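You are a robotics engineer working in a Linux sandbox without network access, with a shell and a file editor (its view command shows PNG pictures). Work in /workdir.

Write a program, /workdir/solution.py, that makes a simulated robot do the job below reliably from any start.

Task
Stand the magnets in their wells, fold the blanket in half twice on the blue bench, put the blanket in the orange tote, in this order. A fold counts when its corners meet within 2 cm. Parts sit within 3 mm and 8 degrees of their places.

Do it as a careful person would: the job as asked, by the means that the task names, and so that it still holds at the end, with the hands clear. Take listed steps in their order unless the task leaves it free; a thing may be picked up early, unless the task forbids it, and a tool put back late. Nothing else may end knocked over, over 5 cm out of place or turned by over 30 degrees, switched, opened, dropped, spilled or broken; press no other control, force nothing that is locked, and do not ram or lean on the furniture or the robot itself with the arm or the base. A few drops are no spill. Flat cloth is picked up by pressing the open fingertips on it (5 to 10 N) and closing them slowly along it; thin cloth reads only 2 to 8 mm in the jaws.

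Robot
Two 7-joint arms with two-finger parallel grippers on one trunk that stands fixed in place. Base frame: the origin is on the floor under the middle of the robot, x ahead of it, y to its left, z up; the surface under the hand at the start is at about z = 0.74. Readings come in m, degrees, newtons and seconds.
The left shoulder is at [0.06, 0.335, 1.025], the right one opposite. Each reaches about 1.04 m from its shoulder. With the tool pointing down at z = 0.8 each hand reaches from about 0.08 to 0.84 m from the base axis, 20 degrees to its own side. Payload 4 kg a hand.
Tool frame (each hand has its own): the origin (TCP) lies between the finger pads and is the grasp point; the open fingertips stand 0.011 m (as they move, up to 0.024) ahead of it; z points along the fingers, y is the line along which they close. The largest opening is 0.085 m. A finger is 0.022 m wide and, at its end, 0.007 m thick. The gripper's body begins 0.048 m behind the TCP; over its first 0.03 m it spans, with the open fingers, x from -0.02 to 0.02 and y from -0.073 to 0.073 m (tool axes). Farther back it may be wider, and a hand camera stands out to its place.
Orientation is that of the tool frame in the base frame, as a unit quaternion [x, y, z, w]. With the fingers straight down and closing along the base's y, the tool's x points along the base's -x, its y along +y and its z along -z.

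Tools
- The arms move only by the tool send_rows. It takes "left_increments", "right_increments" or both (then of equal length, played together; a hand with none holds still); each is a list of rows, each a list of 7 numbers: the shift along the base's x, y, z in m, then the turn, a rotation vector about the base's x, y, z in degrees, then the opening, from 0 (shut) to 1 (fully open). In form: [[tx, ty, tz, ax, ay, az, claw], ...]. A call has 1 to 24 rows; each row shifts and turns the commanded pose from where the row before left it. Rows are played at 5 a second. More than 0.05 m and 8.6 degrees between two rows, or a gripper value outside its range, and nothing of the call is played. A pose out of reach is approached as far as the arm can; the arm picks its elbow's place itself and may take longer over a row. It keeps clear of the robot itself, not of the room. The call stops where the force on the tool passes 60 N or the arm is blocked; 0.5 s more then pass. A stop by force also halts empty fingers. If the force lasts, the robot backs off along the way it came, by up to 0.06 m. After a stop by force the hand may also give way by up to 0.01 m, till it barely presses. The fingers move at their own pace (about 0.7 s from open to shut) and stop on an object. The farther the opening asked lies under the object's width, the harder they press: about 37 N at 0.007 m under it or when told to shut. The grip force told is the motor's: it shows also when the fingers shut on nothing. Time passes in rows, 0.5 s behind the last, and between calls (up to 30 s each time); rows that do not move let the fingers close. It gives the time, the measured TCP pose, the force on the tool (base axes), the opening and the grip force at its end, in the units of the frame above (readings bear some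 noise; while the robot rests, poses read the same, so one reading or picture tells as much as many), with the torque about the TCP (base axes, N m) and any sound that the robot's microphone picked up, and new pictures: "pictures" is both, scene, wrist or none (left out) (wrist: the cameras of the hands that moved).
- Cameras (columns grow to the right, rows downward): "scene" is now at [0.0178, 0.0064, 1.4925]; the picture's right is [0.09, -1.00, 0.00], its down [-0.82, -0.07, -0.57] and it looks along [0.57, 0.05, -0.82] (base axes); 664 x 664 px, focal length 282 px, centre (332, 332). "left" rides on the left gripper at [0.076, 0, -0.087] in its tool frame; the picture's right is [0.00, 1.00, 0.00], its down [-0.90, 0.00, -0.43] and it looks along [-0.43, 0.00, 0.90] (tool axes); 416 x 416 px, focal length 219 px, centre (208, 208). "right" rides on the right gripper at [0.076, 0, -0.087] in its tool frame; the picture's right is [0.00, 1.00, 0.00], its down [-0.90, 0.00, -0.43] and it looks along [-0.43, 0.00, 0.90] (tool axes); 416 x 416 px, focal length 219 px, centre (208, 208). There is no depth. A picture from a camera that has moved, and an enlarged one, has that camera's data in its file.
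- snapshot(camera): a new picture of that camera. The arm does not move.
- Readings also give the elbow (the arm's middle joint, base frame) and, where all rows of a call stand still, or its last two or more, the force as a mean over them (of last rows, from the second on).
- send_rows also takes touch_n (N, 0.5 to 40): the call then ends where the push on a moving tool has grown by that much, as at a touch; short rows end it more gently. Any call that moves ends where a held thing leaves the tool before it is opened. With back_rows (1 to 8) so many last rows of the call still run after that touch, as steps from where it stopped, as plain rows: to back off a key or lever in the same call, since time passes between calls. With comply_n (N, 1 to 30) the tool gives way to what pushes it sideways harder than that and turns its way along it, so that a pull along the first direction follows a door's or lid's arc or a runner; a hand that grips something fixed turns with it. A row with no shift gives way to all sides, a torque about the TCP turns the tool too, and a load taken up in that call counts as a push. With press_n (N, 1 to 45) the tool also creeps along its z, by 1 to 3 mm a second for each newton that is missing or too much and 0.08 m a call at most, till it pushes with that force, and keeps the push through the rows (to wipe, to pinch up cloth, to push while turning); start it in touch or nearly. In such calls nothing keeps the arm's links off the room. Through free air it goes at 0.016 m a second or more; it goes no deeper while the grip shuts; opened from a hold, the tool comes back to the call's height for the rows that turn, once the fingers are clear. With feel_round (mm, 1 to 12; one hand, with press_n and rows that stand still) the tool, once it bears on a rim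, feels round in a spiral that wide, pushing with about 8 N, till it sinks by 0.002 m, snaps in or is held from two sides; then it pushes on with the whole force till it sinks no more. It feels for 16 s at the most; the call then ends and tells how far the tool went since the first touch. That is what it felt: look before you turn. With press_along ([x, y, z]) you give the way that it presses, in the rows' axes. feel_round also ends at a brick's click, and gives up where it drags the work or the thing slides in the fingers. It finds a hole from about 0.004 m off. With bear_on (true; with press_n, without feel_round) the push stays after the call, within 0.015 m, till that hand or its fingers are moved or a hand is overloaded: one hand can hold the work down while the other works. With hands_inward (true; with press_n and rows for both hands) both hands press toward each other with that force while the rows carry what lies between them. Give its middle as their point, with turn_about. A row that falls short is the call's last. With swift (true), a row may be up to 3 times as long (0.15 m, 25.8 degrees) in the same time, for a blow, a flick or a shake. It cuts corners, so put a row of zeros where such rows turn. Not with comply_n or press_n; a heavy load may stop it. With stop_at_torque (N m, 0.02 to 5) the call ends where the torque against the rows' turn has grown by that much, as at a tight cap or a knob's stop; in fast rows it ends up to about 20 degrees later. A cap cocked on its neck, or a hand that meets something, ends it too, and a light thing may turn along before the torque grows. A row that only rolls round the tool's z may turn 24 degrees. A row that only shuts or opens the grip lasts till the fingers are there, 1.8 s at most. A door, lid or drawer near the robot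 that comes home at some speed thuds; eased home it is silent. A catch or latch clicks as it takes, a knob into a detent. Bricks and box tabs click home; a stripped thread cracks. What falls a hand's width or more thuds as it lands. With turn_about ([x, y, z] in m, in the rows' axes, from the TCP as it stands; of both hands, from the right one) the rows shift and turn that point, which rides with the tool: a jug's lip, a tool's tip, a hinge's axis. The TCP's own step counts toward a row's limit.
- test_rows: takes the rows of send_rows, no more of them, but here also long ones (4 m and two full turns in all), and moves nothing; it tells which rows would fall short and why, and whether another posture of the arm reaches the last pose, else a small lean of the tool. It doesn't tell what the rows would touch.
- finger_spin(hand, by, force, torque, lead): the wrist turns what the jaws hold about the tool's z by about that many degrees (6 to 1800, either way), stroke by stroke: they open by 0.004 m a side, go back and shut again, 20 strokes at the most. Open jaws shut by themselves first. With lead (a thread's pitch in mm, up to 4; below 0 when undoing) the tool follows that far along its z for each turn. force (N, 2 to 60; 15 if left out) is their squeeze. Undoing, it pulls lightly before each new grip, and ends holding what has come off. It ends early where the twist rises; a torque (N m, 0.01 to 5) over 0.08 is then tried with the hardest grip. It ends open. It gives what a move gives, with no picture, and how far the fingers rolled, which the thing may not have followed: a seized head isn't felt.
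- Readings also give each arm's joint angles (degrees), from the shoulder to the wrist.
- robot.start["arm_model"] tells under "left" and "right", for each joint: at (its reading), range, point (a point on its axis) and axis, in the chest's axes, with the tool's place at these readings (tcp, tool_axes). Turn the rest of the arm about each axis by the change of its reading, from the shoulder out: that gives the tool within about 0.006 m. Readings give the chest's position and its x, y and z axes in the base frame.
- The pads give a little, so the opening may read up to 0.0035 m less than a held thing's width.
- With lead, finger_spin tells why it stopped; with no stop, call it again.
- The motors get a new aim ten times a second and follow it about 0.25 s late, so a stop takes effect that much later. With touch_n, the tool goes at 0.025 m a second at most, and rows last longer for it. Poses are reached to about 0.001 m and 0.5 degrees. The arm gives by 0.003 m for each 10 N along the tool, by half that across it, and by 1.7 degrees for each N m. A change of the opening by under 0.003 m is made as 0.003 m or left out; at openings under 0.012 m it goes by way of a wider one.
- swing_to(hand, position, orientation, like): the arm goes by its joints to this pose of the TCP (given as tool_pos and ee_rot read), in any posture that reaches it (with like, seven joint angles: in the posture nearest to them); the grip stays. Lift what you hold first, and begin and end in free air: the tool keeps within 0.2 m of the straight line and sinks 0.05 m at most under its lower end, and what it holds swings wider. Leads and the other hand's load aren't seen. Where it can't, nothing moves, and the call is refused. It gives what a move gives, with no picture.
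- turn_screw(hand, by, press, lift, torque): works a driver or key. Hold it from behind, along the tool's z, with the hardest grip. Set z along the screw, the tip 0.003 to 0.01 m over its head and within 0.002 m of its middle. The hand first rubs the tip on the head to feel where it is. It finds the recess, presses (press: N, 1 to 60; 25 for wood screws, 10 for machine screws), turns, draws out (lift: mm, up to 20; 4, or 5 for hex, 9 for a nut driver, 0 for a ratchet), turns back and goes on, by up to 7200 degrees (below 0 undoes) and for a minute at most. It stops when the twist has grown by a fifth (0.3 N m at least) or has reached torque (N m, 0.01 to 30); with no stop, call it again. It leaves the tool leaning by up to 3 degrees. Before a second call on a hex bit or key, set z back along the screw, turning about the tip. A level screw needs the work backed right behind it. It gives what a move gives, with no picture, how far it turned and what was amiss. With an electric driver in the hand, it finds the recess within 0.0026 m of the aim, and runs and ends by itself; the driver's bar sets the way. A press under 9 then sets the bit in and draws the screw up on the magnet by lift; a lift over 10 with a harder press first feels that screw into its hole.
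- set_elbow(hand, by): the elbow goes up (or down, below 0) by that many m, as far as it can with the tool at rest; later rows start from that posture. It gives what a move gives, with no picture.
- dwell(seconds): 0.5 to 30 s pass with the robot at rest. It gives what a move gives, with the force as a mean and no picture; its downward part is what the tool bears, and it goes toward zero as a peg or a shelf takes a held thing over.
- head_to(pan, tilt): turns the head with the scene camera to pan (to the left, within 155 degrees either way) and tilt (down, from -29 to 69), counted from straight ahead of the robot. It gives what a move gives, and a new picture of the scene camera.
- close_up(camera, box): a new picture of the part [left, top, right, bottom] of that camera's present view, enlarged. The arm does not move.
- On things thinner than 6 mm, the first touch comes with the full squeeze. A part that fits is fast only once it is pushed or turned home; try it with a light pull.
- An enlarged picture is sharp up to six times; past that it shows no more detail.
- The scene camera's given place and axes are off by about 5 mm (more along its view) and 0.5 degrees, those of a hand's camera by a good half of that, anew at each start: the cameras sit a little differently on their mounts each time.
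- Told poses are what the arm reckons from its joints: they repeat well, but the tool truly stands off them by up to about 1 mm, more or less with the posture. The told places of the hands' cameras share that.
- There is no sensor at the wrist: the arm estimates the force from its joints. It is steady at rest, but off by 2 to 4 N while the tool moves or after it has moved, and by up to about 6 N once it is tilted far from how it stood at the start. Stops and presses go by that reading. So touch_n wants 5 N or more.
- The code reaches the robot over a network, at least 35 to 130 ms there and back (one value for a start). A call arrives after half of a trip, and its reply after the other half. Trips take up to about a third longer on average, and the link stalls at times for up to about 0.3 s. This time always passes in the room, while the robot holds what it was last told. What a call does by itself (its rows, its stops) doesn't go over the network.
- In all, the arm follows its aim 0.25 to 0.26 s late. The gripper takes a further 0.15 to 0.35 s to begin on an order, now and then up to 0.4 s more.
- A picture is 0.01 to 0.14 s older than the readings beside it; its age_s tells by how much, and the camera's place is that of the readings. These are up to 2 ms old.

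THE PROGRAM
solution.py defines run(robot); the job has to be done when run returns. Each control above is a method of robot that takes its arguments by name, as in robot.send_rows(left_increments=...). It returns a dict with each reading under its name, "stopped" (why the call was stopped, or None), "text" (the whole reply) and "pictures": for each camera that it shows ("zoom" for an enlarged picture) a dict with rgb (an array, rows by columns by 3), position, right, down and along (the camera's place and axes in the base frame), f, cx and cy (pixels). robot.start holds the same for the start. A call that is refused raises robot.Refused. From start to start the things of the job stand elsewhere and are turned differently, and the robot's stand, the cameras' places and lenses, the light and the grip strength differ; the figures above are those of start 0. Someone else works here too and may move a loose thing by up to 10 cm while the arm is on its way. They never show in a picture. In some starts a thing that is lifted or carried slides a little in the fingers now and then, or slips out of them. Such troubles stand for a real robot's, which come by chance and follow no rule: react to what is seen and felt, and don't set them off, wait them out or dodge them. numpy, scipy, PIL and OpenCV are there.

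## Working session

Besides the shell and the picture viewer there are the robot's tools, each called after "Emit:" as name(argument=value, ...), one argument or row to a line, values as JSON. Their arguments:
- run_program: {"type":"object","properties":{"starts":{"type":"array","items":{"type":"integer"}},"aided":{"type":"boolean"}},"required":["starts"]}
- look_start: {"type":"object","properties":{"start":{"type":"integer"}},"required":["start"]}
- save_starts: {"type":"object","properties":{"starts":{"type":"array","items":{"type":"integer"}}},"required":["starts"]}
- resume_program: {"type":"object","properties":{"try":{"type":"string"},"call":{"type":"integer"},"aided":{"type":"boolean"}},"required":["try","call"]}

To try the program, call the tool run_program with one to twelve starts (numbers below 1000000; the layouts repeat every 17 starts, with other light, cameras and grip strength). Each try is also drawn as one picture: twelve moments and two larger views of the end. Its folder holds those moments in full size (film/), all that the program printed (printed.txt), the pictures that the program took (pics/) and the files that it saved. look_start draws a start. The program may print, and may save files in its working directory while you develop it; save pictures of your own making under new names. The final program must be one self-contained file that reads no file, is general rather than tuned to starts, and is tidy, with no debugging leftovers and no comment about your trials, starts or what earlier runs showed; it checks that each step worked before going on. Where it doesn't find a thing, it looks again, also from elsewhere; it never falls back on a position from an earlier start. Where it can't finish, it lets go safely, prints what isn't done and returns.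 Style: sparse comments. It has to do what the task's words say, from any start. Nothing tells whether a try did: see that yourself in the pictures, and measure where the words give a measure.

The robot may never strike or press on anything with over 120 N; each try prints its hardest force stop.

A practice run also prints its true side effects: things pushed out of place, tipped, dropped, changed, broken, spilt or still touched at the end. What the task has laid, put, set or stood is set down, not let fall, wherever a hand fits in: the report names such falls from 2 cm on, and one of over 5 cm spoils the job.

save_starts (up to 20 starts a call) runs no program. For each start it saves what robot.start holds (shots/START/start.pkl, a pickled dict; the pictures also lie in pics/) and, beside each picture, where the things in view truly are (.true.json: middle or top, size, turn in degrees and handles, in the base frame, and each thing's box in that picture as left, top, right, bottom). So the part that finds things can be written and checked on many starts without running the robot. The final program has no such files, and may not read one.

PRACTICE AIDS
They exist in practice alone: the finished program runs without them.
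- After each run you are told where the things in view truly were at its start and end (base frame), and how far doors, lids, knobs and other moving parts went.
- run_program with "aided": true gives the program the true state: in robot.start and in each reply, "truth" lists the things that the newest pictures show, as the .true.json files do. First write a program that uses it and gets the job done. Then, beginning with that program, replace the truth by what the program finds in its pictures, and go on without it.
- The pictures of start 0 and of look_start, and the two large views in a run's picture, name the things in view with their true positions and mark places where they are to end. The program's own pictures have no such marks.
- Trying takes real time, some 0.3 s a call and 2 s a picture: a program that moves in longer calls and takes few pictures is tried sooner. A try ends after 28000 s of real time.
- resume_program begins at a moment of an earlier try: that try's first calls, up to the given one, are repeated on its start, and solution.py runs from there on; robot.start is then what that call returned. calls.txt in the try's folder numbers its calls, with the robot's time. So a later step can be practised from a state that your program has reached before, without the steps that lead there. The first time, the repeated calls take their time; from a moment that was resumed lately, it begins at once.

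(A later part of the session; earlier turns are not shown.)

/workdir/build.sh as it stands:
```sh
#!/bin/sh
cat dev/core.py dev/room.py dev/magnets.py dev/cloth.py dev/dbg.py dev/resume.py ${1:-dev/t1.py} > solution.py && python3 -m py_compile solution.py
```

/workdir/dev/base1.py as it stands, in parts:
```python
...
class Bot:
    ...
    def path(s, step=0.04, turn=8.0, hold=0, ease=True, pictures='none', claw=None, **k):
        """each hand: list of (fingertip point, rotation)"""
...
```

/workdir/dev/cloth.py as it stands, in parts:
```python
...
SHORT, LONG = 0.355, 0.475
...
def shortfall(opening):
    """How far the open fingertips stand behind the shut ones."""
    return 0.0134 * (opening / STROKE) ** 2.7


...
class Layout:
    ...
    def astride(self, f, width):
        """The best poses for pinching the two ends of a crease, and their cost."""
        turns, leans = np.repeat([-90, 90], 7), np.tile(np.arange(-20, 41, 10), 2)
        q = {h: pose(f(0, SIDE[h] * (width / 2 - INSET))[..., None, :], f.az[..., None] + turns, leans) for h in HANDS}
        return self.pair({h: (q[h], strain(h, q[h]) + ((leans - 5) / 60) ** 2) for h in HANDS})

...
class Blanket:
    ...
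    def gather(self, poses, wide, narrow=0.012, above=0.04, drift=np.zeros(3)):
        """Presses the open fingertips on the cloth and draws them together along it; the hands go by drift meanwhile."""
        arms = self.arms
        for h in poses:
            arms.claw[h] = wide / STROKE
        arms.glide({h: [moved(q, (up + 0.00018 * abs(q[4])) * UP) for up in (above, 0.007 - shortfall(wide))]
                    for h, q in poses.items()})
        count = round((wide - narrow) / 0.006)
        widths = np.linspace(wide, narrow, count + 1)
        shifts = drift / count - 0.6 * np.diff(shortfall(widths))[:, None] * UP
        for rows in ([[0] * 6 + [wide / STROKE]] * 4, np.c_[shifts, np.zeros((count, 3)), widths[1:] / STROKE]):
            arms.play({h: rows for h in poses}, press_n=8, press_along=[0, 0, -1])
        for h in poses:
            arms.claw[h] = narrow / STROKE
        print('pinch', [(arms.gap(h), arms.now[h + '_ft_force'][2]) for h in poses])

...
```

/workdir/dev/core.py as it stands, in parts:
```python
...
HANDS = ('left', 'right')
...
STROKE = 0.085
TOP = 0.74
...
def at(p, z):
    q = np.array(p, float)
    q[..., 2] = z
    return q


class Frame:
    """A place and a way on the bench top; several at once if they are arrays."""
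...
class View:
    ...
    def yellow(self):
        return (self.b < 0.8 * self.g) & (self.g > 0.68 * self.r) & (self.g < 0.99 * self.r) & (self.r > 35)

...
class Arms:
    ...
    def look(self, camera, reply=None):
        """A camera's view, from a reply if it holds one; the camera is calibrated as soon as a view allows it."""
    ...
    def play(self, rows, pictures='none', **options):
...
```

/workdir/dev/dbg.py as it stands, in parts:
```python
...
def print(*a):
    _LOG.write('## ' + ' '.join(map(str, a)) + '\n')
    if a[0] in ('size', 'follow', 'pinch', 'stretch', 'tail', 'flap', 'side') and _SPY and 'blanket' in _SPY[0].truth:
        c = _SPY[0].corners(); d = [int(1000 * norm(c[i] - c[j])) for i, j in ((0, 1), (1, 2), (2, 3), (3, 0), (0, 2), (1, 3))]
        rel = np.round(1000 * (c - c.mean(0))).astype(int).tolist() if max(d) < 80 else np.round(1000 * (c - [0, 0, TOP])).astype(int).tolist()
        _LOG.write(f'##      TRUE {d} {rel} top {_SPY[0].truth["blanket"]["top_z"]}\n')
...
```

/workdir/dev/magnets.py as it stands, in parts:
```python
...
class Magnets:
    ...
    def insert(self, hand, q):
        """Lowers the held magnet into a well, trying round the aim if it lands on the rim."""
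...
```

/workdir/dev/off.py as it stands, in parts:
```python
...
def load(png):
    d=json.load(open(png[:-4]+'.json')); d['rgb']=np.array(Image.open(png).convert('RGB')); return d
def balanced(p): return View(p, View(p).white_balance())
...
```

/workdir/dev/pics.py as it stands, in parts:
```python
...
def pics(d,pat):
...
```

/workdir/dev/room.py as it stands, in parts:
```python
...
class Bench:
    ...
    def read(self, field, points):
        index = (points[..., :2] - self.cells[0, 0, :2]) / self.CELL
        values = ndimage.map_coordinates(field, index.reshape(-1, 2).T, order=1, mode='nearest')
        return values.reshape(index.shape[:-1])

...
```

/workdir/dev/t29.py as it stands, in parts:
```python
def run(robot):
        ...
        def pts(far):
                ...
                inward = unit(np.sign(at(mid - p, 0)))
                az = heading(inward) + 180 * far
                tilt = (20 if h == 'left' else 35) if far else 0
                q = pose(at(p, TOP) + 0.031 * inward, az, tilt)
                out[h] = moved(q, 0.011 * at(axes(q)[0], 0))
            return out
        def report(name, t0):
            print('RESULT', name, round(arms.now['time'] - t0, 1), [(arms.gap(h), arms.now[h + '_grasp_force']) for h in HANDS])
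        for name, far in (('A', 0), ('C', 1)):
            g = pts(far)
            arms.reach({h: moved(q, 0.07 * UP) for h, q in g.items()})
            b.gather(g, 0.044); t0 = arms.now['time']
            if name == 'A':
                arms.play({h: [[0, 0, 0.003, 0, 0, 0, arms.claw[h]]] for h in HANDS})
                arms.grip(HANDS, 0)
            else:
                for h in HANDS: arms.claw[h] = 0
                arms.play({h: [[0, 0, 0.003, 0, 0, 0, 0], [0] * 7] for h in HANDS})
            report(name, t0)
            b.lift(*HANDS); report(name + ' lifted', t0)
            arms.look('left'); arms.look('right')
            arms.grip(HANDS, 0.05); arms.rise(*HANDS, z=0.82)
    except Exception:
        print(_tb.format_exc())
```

```bash
cd /workdir; grep -v '^     c' runs/064_start1/log.txt | cut -c1-280
```

```text
## rough [(2.7, 'left', 7.5), (0.1, 'right', 0.0)]
[1] send_rows reach<_run_code<_run_module_as_main t=287.4 real=8 scene+right+left | l [0.5251 0.5159 1.06  ] F[1.1, -0.6, -0.9] gap 0.0853 g0.0 q[-19   8   4  97  -2  51   2] | r [ 0.5591 -0.3208  1.0606] F[-0.7, 0.6, -1.2] gap 0.0853 g0.0 q[ 4  8  4 97 -2 51  2]
[2] send_rows reach<_run_code<_run_module_as_main t=290.7 real=11  | l [0.3565 0.1932 0.8098] F[1.3, 0.6, -0.3] gap 0.0853 g0.1 q[ 14  24 -13 126  10  32  10] | r [ 0.3652 -0.0934  0.8096] F[-1.2, -1.8, 1.2] gap 0.0853 g0.1 q[ 30  29 -10 115   8  36   0]
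[3] send_rows gather<_run_code<_run_module_as_main t=292.3 real=14  | l [0.3567 0.1929 0.7446] F[0.9, 0.1, 1.6] gap 0.0445 g0.0 q[ 18  34  -8 129  14  19   7] | r [ 0.3642 -0.0934  0.7442] F[-1.8, 0.2, 1.6] gap 0.0439 g0.1 q[ 33  37  -7 118  10  26  -2]
[4] send_rows gather<_run_code<_run_module_as_main t=293.6 real=18  | l [0.3569 0.1933 0.7401] F[1.7, 0.3, 2.5] gap 0.0445 g0.0 q[ 19  34  -8 129  14  18   6] | r [ 0.3641 -0.0928  0.7396] F[-0.3, -1.1, 4.8] gap 0.0439 g0.3 q[ 33  38  -7 118  10  25  -2]
[5] send_rows gather<_run_code<_run_module_as_main t=296.2 real=30  | l [0.3582 0.1919 0.742 ] F[0.8, -2.3, 7.2] gap 0.0109 g1.2 q[ 18  34  -8 128  14  18   6] | r [ 0.3658 -0.0906  0.7417] F[-2.4, 1.2, 7.8] gap 0.0109 g2.0 q[ 33  38  -7 118  10  25  -2]
## pinch [(0.0109, 7.2), (0.0109, 7.8)]
##      TRUE [324, 453, 351, 448, 562, 564] [[350, -111, 33], [325, 211, 1], [777, 253, 1], [797, -98, 1]] top 0.773
[6] send_rows _run_code<_run_module_as_main t=296.9 real=33  | l [0.3573 0.1929 0.7419] F[1.6, -1.2, 2.2] gap 0.0105 g0.1 q[ 18  34  -8 129  14  18   6] | r [ 0.3649 -0.0926  0.7419] F[-0.5, 1.7, 3.7] gap 0.0105 g0.7 q[ 33  37  -7 118  10  25  -3]
[7] send_rows grip<_run_code<_run_module_as_main t=302.5 real=56  | l [0.3566 0.1932 0.7418] F[2.3, -1.1, 2.2] gap 0.0014 g0.5 q[ 19  34  -8 129  14  18   6] | r [ 0.3647 -0.0933  0.7417] F[-0.5, 1.6, 3.6] gap 0.0027 g7.7 q[ 33  38  -7 118  10  25  -2]
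## RESULT A 6.3 [(0.0014, 0.5), (0.0027, 7.7)]
[8] send_rows lift<_run_code<_run_module_as_main t=304.1 real=62  | l [0.3567 0.1934 0.7648] F[0.8, 0.4, -0.7] gap 0.0 g24.8 q[ 17  30 -10 128  13  23   8] | r [ 0.364  -0.0934  0.7652] F[-2.2, 0.7, -2.7] gap 0.0027 g7.8 q[ 32  34  -8 117  10  29  -2]
## RESULT A lifted 7.9 [(0.0, 24.8), (0.0027, 7.8)]
[9] snapshot look<_run_code<_run_module_as_main t=None real=64 left
[10] snapshot look<_run_code<_run_module_as_main t=None real=65 right
[11] send_rows grip<_run_code<_run_module_as_main t=305.6 real=69  | l [0.3566 0.1934 0.7648] F[1.0, 0.2, -0.7] gap 0.05 g0.1 q[ 17  30 -10 128  13  23   8] | r [ 0.364  -0.0934  0.7651] F[-2.3, 0.6, -2.7] gap 0.0496 g0.0 q[ 32  34  -8 117  10  29  -2]
[12] send_rows rise<_run_code<_run_module_as_main t=307.1 real=70  | l [0.3572 0.1935 0.8207] F[1.0, -1.0, -1.1] gap 0.0503 g0.1 q[ 14  22 -14 125   9  34  11] | r [ 0.364  -0.0928  0.8199] F[-1.3, -1.1, -2.0] gap 0.0496 g0.0 q[ 30  28 -10 114   8  39   0]
[13] send_rows reach<_run_code<_run_module_as_main t=311.3 real=74  | l [0.7767 0.2323 0.8099] F[-0.1, 0.5, -1.2] gap 0.0853 g0.0 q[ 24  61  23  50  -4  60 -58] | r [ 0.7914 -0.0865  0.8098] F[-1.4, -1.0, -1.0] gap 0.0853 g0.1 q[ 41  74  37  32  -2  69 -76]
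[14] send_rows gather<_run_code<_run_module_as_main t=313.3 real=77  | l [0.7776 0.2323 0.7479] F[1.0, 0.8, 0.7] gap 0.0439 g0.0 q[ 24  66  23  52  -4  54 -59] | r [ 0.7914 -0.087   0.751 ] F[-1.8, -0.6, -0.1] gap 0.0445 g0.1 q[ 41  78  37  33  -2  65 -79]
[15] send_rows gather<_run_code<_run_module_as_main t=314.7 real=81  | l [0.778  0.2322 0.7418] F[-1.4, 1.3, 7.0] gap 0.0445 g0.8 q[ 24  66  23  52  -4  53 -59] | r [ 0.792  -0.0863  0.7447] F[-3.5, -1.3, 6.2] gap 0.0445 g1.0 q[ 41  79  37  32  -2  64 -79]
[16] send_rows gather<_run_code<_run_module_as_main t=318.2 real=93  | l [0.7786 0.2324 0.744 ] F[-1.0, 1.1, 8.2] gap 0.0109 g1.4 q[ 24  66  23  53  -4  53 -59] | r [ 0.7924 -0.0859  0.7466] F[-2.2, -2.9, 6.7] gap 0.0112 g2.3 q[ 41  79  37  33  -1  64 -79]
## pinch [(0.0109, 8.2), (0.0112, 6.7)]
##      TRUE [344, 465, 341, 467, 584, 573] [[334, -129, 8], [318, 215, 1], [782, 246, 1], [800, -95, 4]] top 0.755
[17] send_rows _run_code<_run_module_as_main t=319.7 real=101  | l [0.7785 0.2309 0.7442] F[0.2, 0.1, 4.0] gap 0.0027 g4.2 q[ 24  66  23  53  -4  53 -59] | r [ 0.7923 -0.0862  0.7464] F[-4.1, -1.6, 5.0] gap 0.002 g4.6 q[ 41  79  37  33  -1  64 -79]
## RESULT C 1.5 [(0.0027, 4.2), (0.002, 4.6)]
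[18] send_rows lift<_run_code<_run_module_as_main t=320.8 real=108  | l [0.7774 0.2312 0.7649] F[1.7, -1.2, -1.7] gap 0.0024 g3.3 q[ 24  64  23  52  -4  55 -58] | r [ 0.7912 -0.0863  0.765 ] F[-2.7, 1.4, -0.6] gap 0.002 g4.4 q[ 41  77  36  33  -1  65 -78]
## RESULT C lifted 2.6 [(0.0024, 3.3), (0.002, 4.4)]
[19] snapshot look<_run_code<_run_module_as_main t=None real=109 left
[20] snapshot look<_run_code<_run_module_as_main t=None real=111 right
[21] send_rows grip<_run_code<_run_module_as_main t=322.5 real=115  | l [0.7774 0.233  0.7643] F[1.5, 0.4, -0.4] gap 0.0503 g0.0 q[ 24  64  23  52  -4  55 -58] | r [ 0.7914 -0.087   0.765 ] F[-2.0, -1.0, -2.0] gap 0.05 g0.0 q[ 41  77  37  32  -1  66 -78]
[22] send_rows rise<_run_code<_run_module_as_main t=324.1 real=117  | l [0.7776 0.2323 0.8201] F[0.7, 0.4, -0.6] gap 0.0503 g0.1 q[ 24  61  23  50  -4  61 -58] | r [ 0.7916 -0.0864  0.8212] F[-3.2, -0.8, -2.9] gap 0.05 g0.1 q[ 40  73  37  30  -1  71 -76]
```

```bash
cd /workdir && python3 - <<'E'
s=open('dev/cloth.py').read()
old="""        for rows in ([[0] * 6 + [wide / STROKE]] * 4, np.c_[shifts, np.zeros((count, 3)), widths[1:] / STROKE]):
            arms.play({h: rows for h in poses}, press_n=8, press_along=[0, 0, -1])
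"""
new="""        press = dict(press_n=8, press_along=[0, 0, -1])
        for _ in range(3):
            arms.play({h: [[0] * 6 + [wide / STROKE]] * 4 for h in poses}, **press)
            if all(arms.now[h + '_ft_force'][2] > 5 for h in poses):
                break
        arms.play({h: np.c_[shifts, np.zeros((count, 3)), widths[1:] / STROKE] for h in poses}, **press)
"""
assert old in s
s=s.replace(old,new).replace("(above, 0.007 - shortfall(wide))","(above, 0.006 - shortfall(wide))")
open('dev/cloth.py','w').write(s)
s=open('dev/t29.py').read()
s=s.replace("(('A', 0), ('C', 1))","(('B', 0), ('B', 1), ('B', 2))").replace("g = pts(far)","g = pts(far) if far < 2 else b.layout.astride(Frame(at(mid, TOP), 0.0), SHORT)[0]")
s=s.replace("arms.play({h: [[0, 0, 0.003, 0, 0, 0, 0], [0] * 7] for h in HANDS})","arms.play({h: [[0, 0, 0.007, 0, 0, 0, 0.012 / STROKE], [0] * 6 + [0.012 / STROKE], [0] * 7, [0] * 7] for h in HANDS})")
s=s.replace("            arms.look('left'); arms.look('right')\n","")
open('dev/t29.py','w').write(s)
E
./build.sh dev/t29.py
```

```text
(no output)
```

Emit:
resume_program(
  try="024_start1",
  call=92,
  aided=true,
)

```text
start 1: the program ran to its end; ended at 352 s after 26 calls; force stops 0; side effects: none; picture: runs/065_start1/film.png
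truly, at the start (base frame, m): magnet middle [0.575, -0.422, 0.757], turned 58.0 degrees; magnet middle [0.352, -0.42, 0.757], turned 84.0 degrees; magnet middle [0.464, -0.437, 0.757], turned -59.0 degrees; magnet middle [0.646, -0.451, 0.757], turned -143.0 degrees; magnet middle [0.78, -0.303, 0.757], turned -150.0 degrees; blanket middle [0.621, 0.149, 0.76], its own corners [[0.463, 0.176, 0.741], [0.582, 0.106, 0.741], [0.682, 0.225, 0.746], [0.626, 0.102, 0.741]], 23% lying open; blue bench top [0.625, 0.234, 0.74], turned 90.0 degrees; orange tote top [0.548, -0.265, 0.744], turned -90.0 degrees; spool washer middle [0.56, -0.585, 0.745], turned -90.0 degrees; small wire spool middle [0.45, -0.628, 0.769], turned -90.0 degrees; tote middle [0.52, -0.265, 0.756], turned -90.0 degrees; brake disc middle [0.56, -0.66, 0.745], turned -90.0 degrees; brake spring middle [0.61, -0.725, 0.75], turned -90.0 degrees; wing nut middle [0.61, -0.795, 0.75], turned -90.0 degrees
truly, at the end (base frame, m): magnet middle [0.575, -0.422, 0.757], turned 58.0 degrees; magnet middle [0.352, -0.42, 0.757], turned 84.0 degrees; magnet middle [0.464, -0.437, 0.757], turned -59.0 degrees; magnet middle [0.646, -0.451, 0.757], turned -143.0 degrees; magnet middle [0.78, -0.303, 0.757], turned -150.0 degrees; blanket middle [0.562, 0.057, 0.743], its own corners [[0.369, -0.142, 0.743], [0.341, 0.206, 0.741], [0.762, 0.25, 0.741], [0.784, -0.099, 0.747]], 89% lying open; blue bench top [0.625, 0.234, 0.74], turned 90.0 degrees; orange tote top [0.548, -0.265, 0.744], turned -90.0 degrees; tote middle [0.52, -0.265, 0.756], turned -90.0 degrees; firebrick liner middle [0.64, 0.474, 0.803], turned -90.0 degrees; flue top middle [0.5, 0.497, 0.75], turned -90.0 degrees; liner comb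 middle [0.64, 0.5, 0.752], turned -90.0 degrees; firebrick liner middle [0.64, 0.526, 0.803], turned -90.0 degrees; fire grate middle [0.38, 0.5, 0.752], turned 0.0 degrees
```

```bash
cd /workdir; grep -v '^     c' runs/065_start1/log.txt | sed 's/q\[[^]]*\]//g; s/<_run_code<_run_module_as_main//' | cut -c1-220
```

```text
## rough [(2.7, 'left', 7.5), (0.1, 'right', 0.0)]
[1] send_rows reach t=287.4 real=7 scene+right+left | l [0.5253 0.516  1.06  ] F[1.1, -0.2, -0.8] gap 0.0853 g0.0  | r [ 0.5594 -0.3207  1.0599] F[-0.8, 0.4, -1.3] gap 0.0853 g0.0 
[2] send_rows reach t=290.7 real=12  | l [0.3564 0.1933 0.8098] F[1.1, 0.8, 0.2] gap 0.0853 g0.1  | r [ 0.3643 -0.0939  0.8101] F[-2.5, 0.0, 0.8] gap 0.0853 g0.1 
[3] send_rows gather t=292.3 real=14  | l [0.3568 0.193  0.7438] F[1.2, 0.1, 1.7] gap 0.0445 g0.0  | r [ 0.3644 -0.0929  0.7442] F[-1.5, 0.5, 0.2] gap 0.0439 g0.1 
[4] send_rows gather t=293.6 real=18  | l [0.357  0.1933 0.7396] F[1.9, 0.0, 3.9] gap 0.0445 g0.3  | r [ 0.365  -0.0926  0.7393] F[-2.0, -1.0, 7.2] gap 0.0439 g0.9 
[5] send_rows gather t=295.0 real=22  | l [0.3571 0.1932 0.7395] F[1.3, 0.4, 7.4] gap 0.0445 g0.2  | r [ 0.3653 -0.0923  0.7392] F[-1.8, -1.9, 8.4] gap 0.0445 g0.7 
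[6] send_rows gather t=298.1 real=31  | l [0.3579 0.1915 0.7418] F[1.6, -2.0, 7.2] gap 0.0109 g1.5  | r [ 0.3662 -0.0904  0.742 ] F[-0.4, 2.5, 5.9] gap 0.0105 g1.1 
## pinch [(0.0109, 7.2), (0.0105, 5.9)]
##      TRUE [332, 449, 350, 452, 567, 563] [[346, -115, 28], [329, 216, 1], [777, 253, 1], [797, -97, 1]] top 0.768
[7] send_rows _run_code<_run_module_as_main t=304.7 real=44  | l [0.3569 0.1934 0.7459] F[0.9, 0.4, -0.6] gap 0.0 g25.2  | r [ 0.3646 -0.0928  0.7453] F[-0.8, -1.5, 0.8] gap 0.0027 g7.0 
## RESULT B 6.6 [(0.0, 25.2), (0.0027, 7.0)]
[8] send_rows lift t=305.9 real=48  | l [0.3563 0.193  0.7701] F[0.8, 1.4, -1.2] gap 0.0 g24.4  | r [ 0.3647 -0.0935  0.7698] F[-1.1, -1.3, -1.3] gap 0.0027 g7.2 
## RESULT B lifted 7.8 [(0.0, 24.4), (0.0027, 7.2)]
[9] send_rows grip t=307.2 real=50  | l [0.3563 0.1929 0.77  ] F[0.8, 1.4, -1.1] gap 0.05 g0.1  | r [ 0.3647 -0.0935  0.7697] F[-1.1, -1.3, -1.3] gap 0.0503 g0.0 
[10] send_rows rise t=308.8 real=51  | l [0.357  0.1932 0.8195] F[0.2, 0.7, -0.9] gap 0.0503 g0.1  | r [ 0.3648 -0.0927  0.8201] F[-1.6, -1.1, 0.5] gap 0.0503 g0.0 
[11] send_rows reach t=312.8 real=54  | l [0.7764 0.2319 0.81  ] F[-0.3, 0.6, -0.5] gap 0.0853 g0.0  | r [ 0.792  -0.0869  0.8088] F[-2.9, -1.0, -2.6] gap 0.0853 g0.1 
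[12] send_rows gather t=315.0 real=56  | l [0.7778 0.2332 0.7473] F[0.5, 0.0, 2.3] gap 0.0439 g0.0  | r [ 0.7912 -0.0857  0.7509] F[-2.7, -1.5, 0.0] gap 0.0445 g0.1 
[13] send_rows gather t=316.3 real=59  | l [0.7782 0.2329 0.743 ] F[-0.6, 0.6, 5.9] gap 0.0445 g1.3  | r [ 0.7917 -0.0856  0.746 ] F[-2.5, -0.9, 6.3] gap 0.0445 g0.8 
[14] send_rows gather t=318.7 real=64  | l [0.779  0.2334 0.7456] F[-1.0, 1.4, 7.4] gap 0.0109 g0.3  | r [ 0.7927 -0.0857  0.748 ] F[-2.3, -0.6, 7.7] gap 0.0099 g0.4 
## pinch [(0.0109, 7.4), (0.0099, 7.7)]
##      TRUE [348, 464, 329, 455, 586, 555] [[335, -129, 5], [323, 219, 1], [787, 244, 1], [788, -85, 19]] top 0.759
[15] send_rows _run_code<_run_module_as_main t=325.0 real=77  | l [0.7774 0.2327 0.7457] F[0.9, 0.5, -0.2] gap 0.0024 g3.6  | r [ 0.7905 -0.0853  0.7479] F[-1.4, -1.0, 0.9] gap 0.002 g6.6 
## RESULT B 6.3 [(0.0024, 3.6), (0.002, 6.6)]
[16] send_rows lift t=326.1 real=81  | l [0.7777 0.2333 0.7702] F[1.3, -0.5, -1.7] gap 0.0024 g4.2  | r [ 0.7912 -0.0858  0.7715] F[-1.6, -1.2, -2.5] gap 0.002 g5.5 
## RESULT B lifted 7.4 [(0.0024, 4.2), (0.002, 5.5)]
[17] send_rows grip t=327.9 real=84  | l [0.7778 0.2333 0.7702] F[1.4, -0.2, -1.7] gap 0.0503 g0.0  | r [ 0.7912 -0.0863  0.7711] F[-1.4, -1.0, -2.4] gap 0.0496 g0.0 
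[18] send_rows rise t=329.6 real=85  | l [0.7786 0.233  0.8202] F[1.4, -0.5, -1.3] gap 0.0503 g0.1  | r [ 0.7913 -0.0864  0.8205] F[0.2, -2.1, -4.7] gap 0.05 g0.0 
[19] send_rows reach t=334.5 real=89  | l [0.5642 0.2129 0.8091] F[2.1, 0.6, 0.1] gap 0.0853 g0.1  | r [ 0.5649 -0.0902  0.8105] F[0.2, 1.0, -1.5] gap 0.0853 g0.1 
[20] send_rows gather t=336.1 real=91  | l [0.5654 0.212  0.744 ] F[-0.1, -0.6, 1.0] gap 0.0439 g0.0  | r [ 0.5649 -0.09    0.7428] F[0.1, -0.5, 1.3] gap 0.0445 g0.1 
[21] send_rows gather t=337.4 real=94  | l [0.5663 0.2122 0.7395] F[-1.0, 0.6, 6.2] gap 0.0445 g0.7  | r [ 0.5659 -0.0897  0.7392] F[-2.5, -0.3, 8.5] gap 0.0449 g1.4 
[22] send_rows gather t=341.0 real=110  | l [0.5673 0.2121 0.7418] F[-1.5, -0.1, 7.7] gap 0.0109 g0.7  | r [ 0.5663 -0.0886  0.7419] F[-1.6, -0.1, 8.4] gap 0.0109 g1.1 
## pinch [(0.0109, 7.7), (0.0109, 8.4)]
##      TRUE [349, 433, 351, 438, 566, 552] [[360, -133, 4], [342, 216, 1], [774, 253, 1], [797, -98, 6]] top 0.757
[23] send_rows _run_code<_run_module_as_main t=347.3 real=130  | l [0.5653 0.2115 0.7438] F[0.6, 0.2, -1.1] gap 0.0027 g6.1  | r [ 0.5651 -0.0895  0.743 ] F[-1.0, -0.2, 0.3] gap 0.0027 g5.9 
## RESULT B 6.3 [(0.0027, 6.1), (0.0027, 5.9)]
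[24] send_rows lift t=348.4 real=136  | l [0.565  0.2117 0.7683] F[1.2, 0.2, -2.3] gap 0.0027 g5.7  | r [ 0.5652 -0.0897  0.7672] F[-1.4, -0.2, 0.6] gap 0.0027 g5.8 
## RESULT B lifted 7.4 [(0.0027, 5.7), (0.0027, 5.8)]
[25] send_rows grip t=350.1 real=142  | l [0.565  0.2116 0.7683] F[1.2, 0.6, -2.2] gap 0.0503 g0.0  | r [ 0.5652 -0.0897  0.767 ] F[-1.4, -0.2, 0.6] gap 0.05 g0.1 
[26] send_rows rise t=351.8 real=144  | l [0.5655 0.2124 0.8199] F[0.9, 0.8, -1.3] gap 0.0503 g0.0  | r [ 0.5657 -0.0892  0.8209] F[-1.6, 0.0, -0.8] gap 0.05 g0.0 
```

```bash
cd /workdir && python3 - <<'E'
exec(open('dev/off.py').read())
sys.path.insert(0,'dev'); from pics import pics
fs=[]
for d in sorted(glob.glob('runs/06[012]_start*')):
    L=open(d+'/log.txt').read().split('\n')
    all_=pics(d,'.')
    k=0; nums=sorted({int(f.split('/')[-1][:3]) for f in all_})
    for i,l in enumerate(L):
        import re
        m=re.match(r'\[(\d+)\] (\w+) (\S+) t=\S+ real=\d+ ([a-z+]+)',l)
        if m:
            if 'inspect' in l and any(x.startswith(('## size','## side')) for x in L[i+1:i+4]):
                c=[f for f in all_ if int(f.split('/')[-1][:3])==nums[k]]
                c=max(c,key=lambda f: balanced(load(f)).yellow().sum()); fs.append(c)
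            k+=1
print(len(fs),fs); json.dump(fs,open('v/lays.json','w'))
tiles=[]
for f in fs[:16]:
    v=balanced(load(f)); lum=np.log(v.r+v.g)
    g=ndimage.gaussian_gradient_magnitude(lum,0.8)
    m=ndimage.binary_erosion((v.r-v.b)/(v.r+v.b)>0.06,iterations=3)
    im=v.rgb.copy(); im[m&(g>0.02)]=(0,0,255); im[m&(g>0.035)]=(255,0,0)
    tiles+=[v.rgb[:330],im[:330]]
while len(tiles)%4: tiles.append(tiles[0]*0)
Image.fromarray(np.vstack([np.hstack(tiles[i:i+4]) for i in range(0,len(tiles),4)])).save('v/a.png')
E
```

```text
8 ['runs/060_start1/pics/109_right.png', 'runs/060_start15/pics/084_left.png', 'runs/060_start15/pics/134_left.png', 'runs/060_start2/pics/077_left.png', 'runs/061_start14/pics/088_right.png', 'runs/062_start0/pics/084_right.png', 'runs/062_start0/pics/101_right.png', 'runs/062_start15/pics/064_right.png']
```

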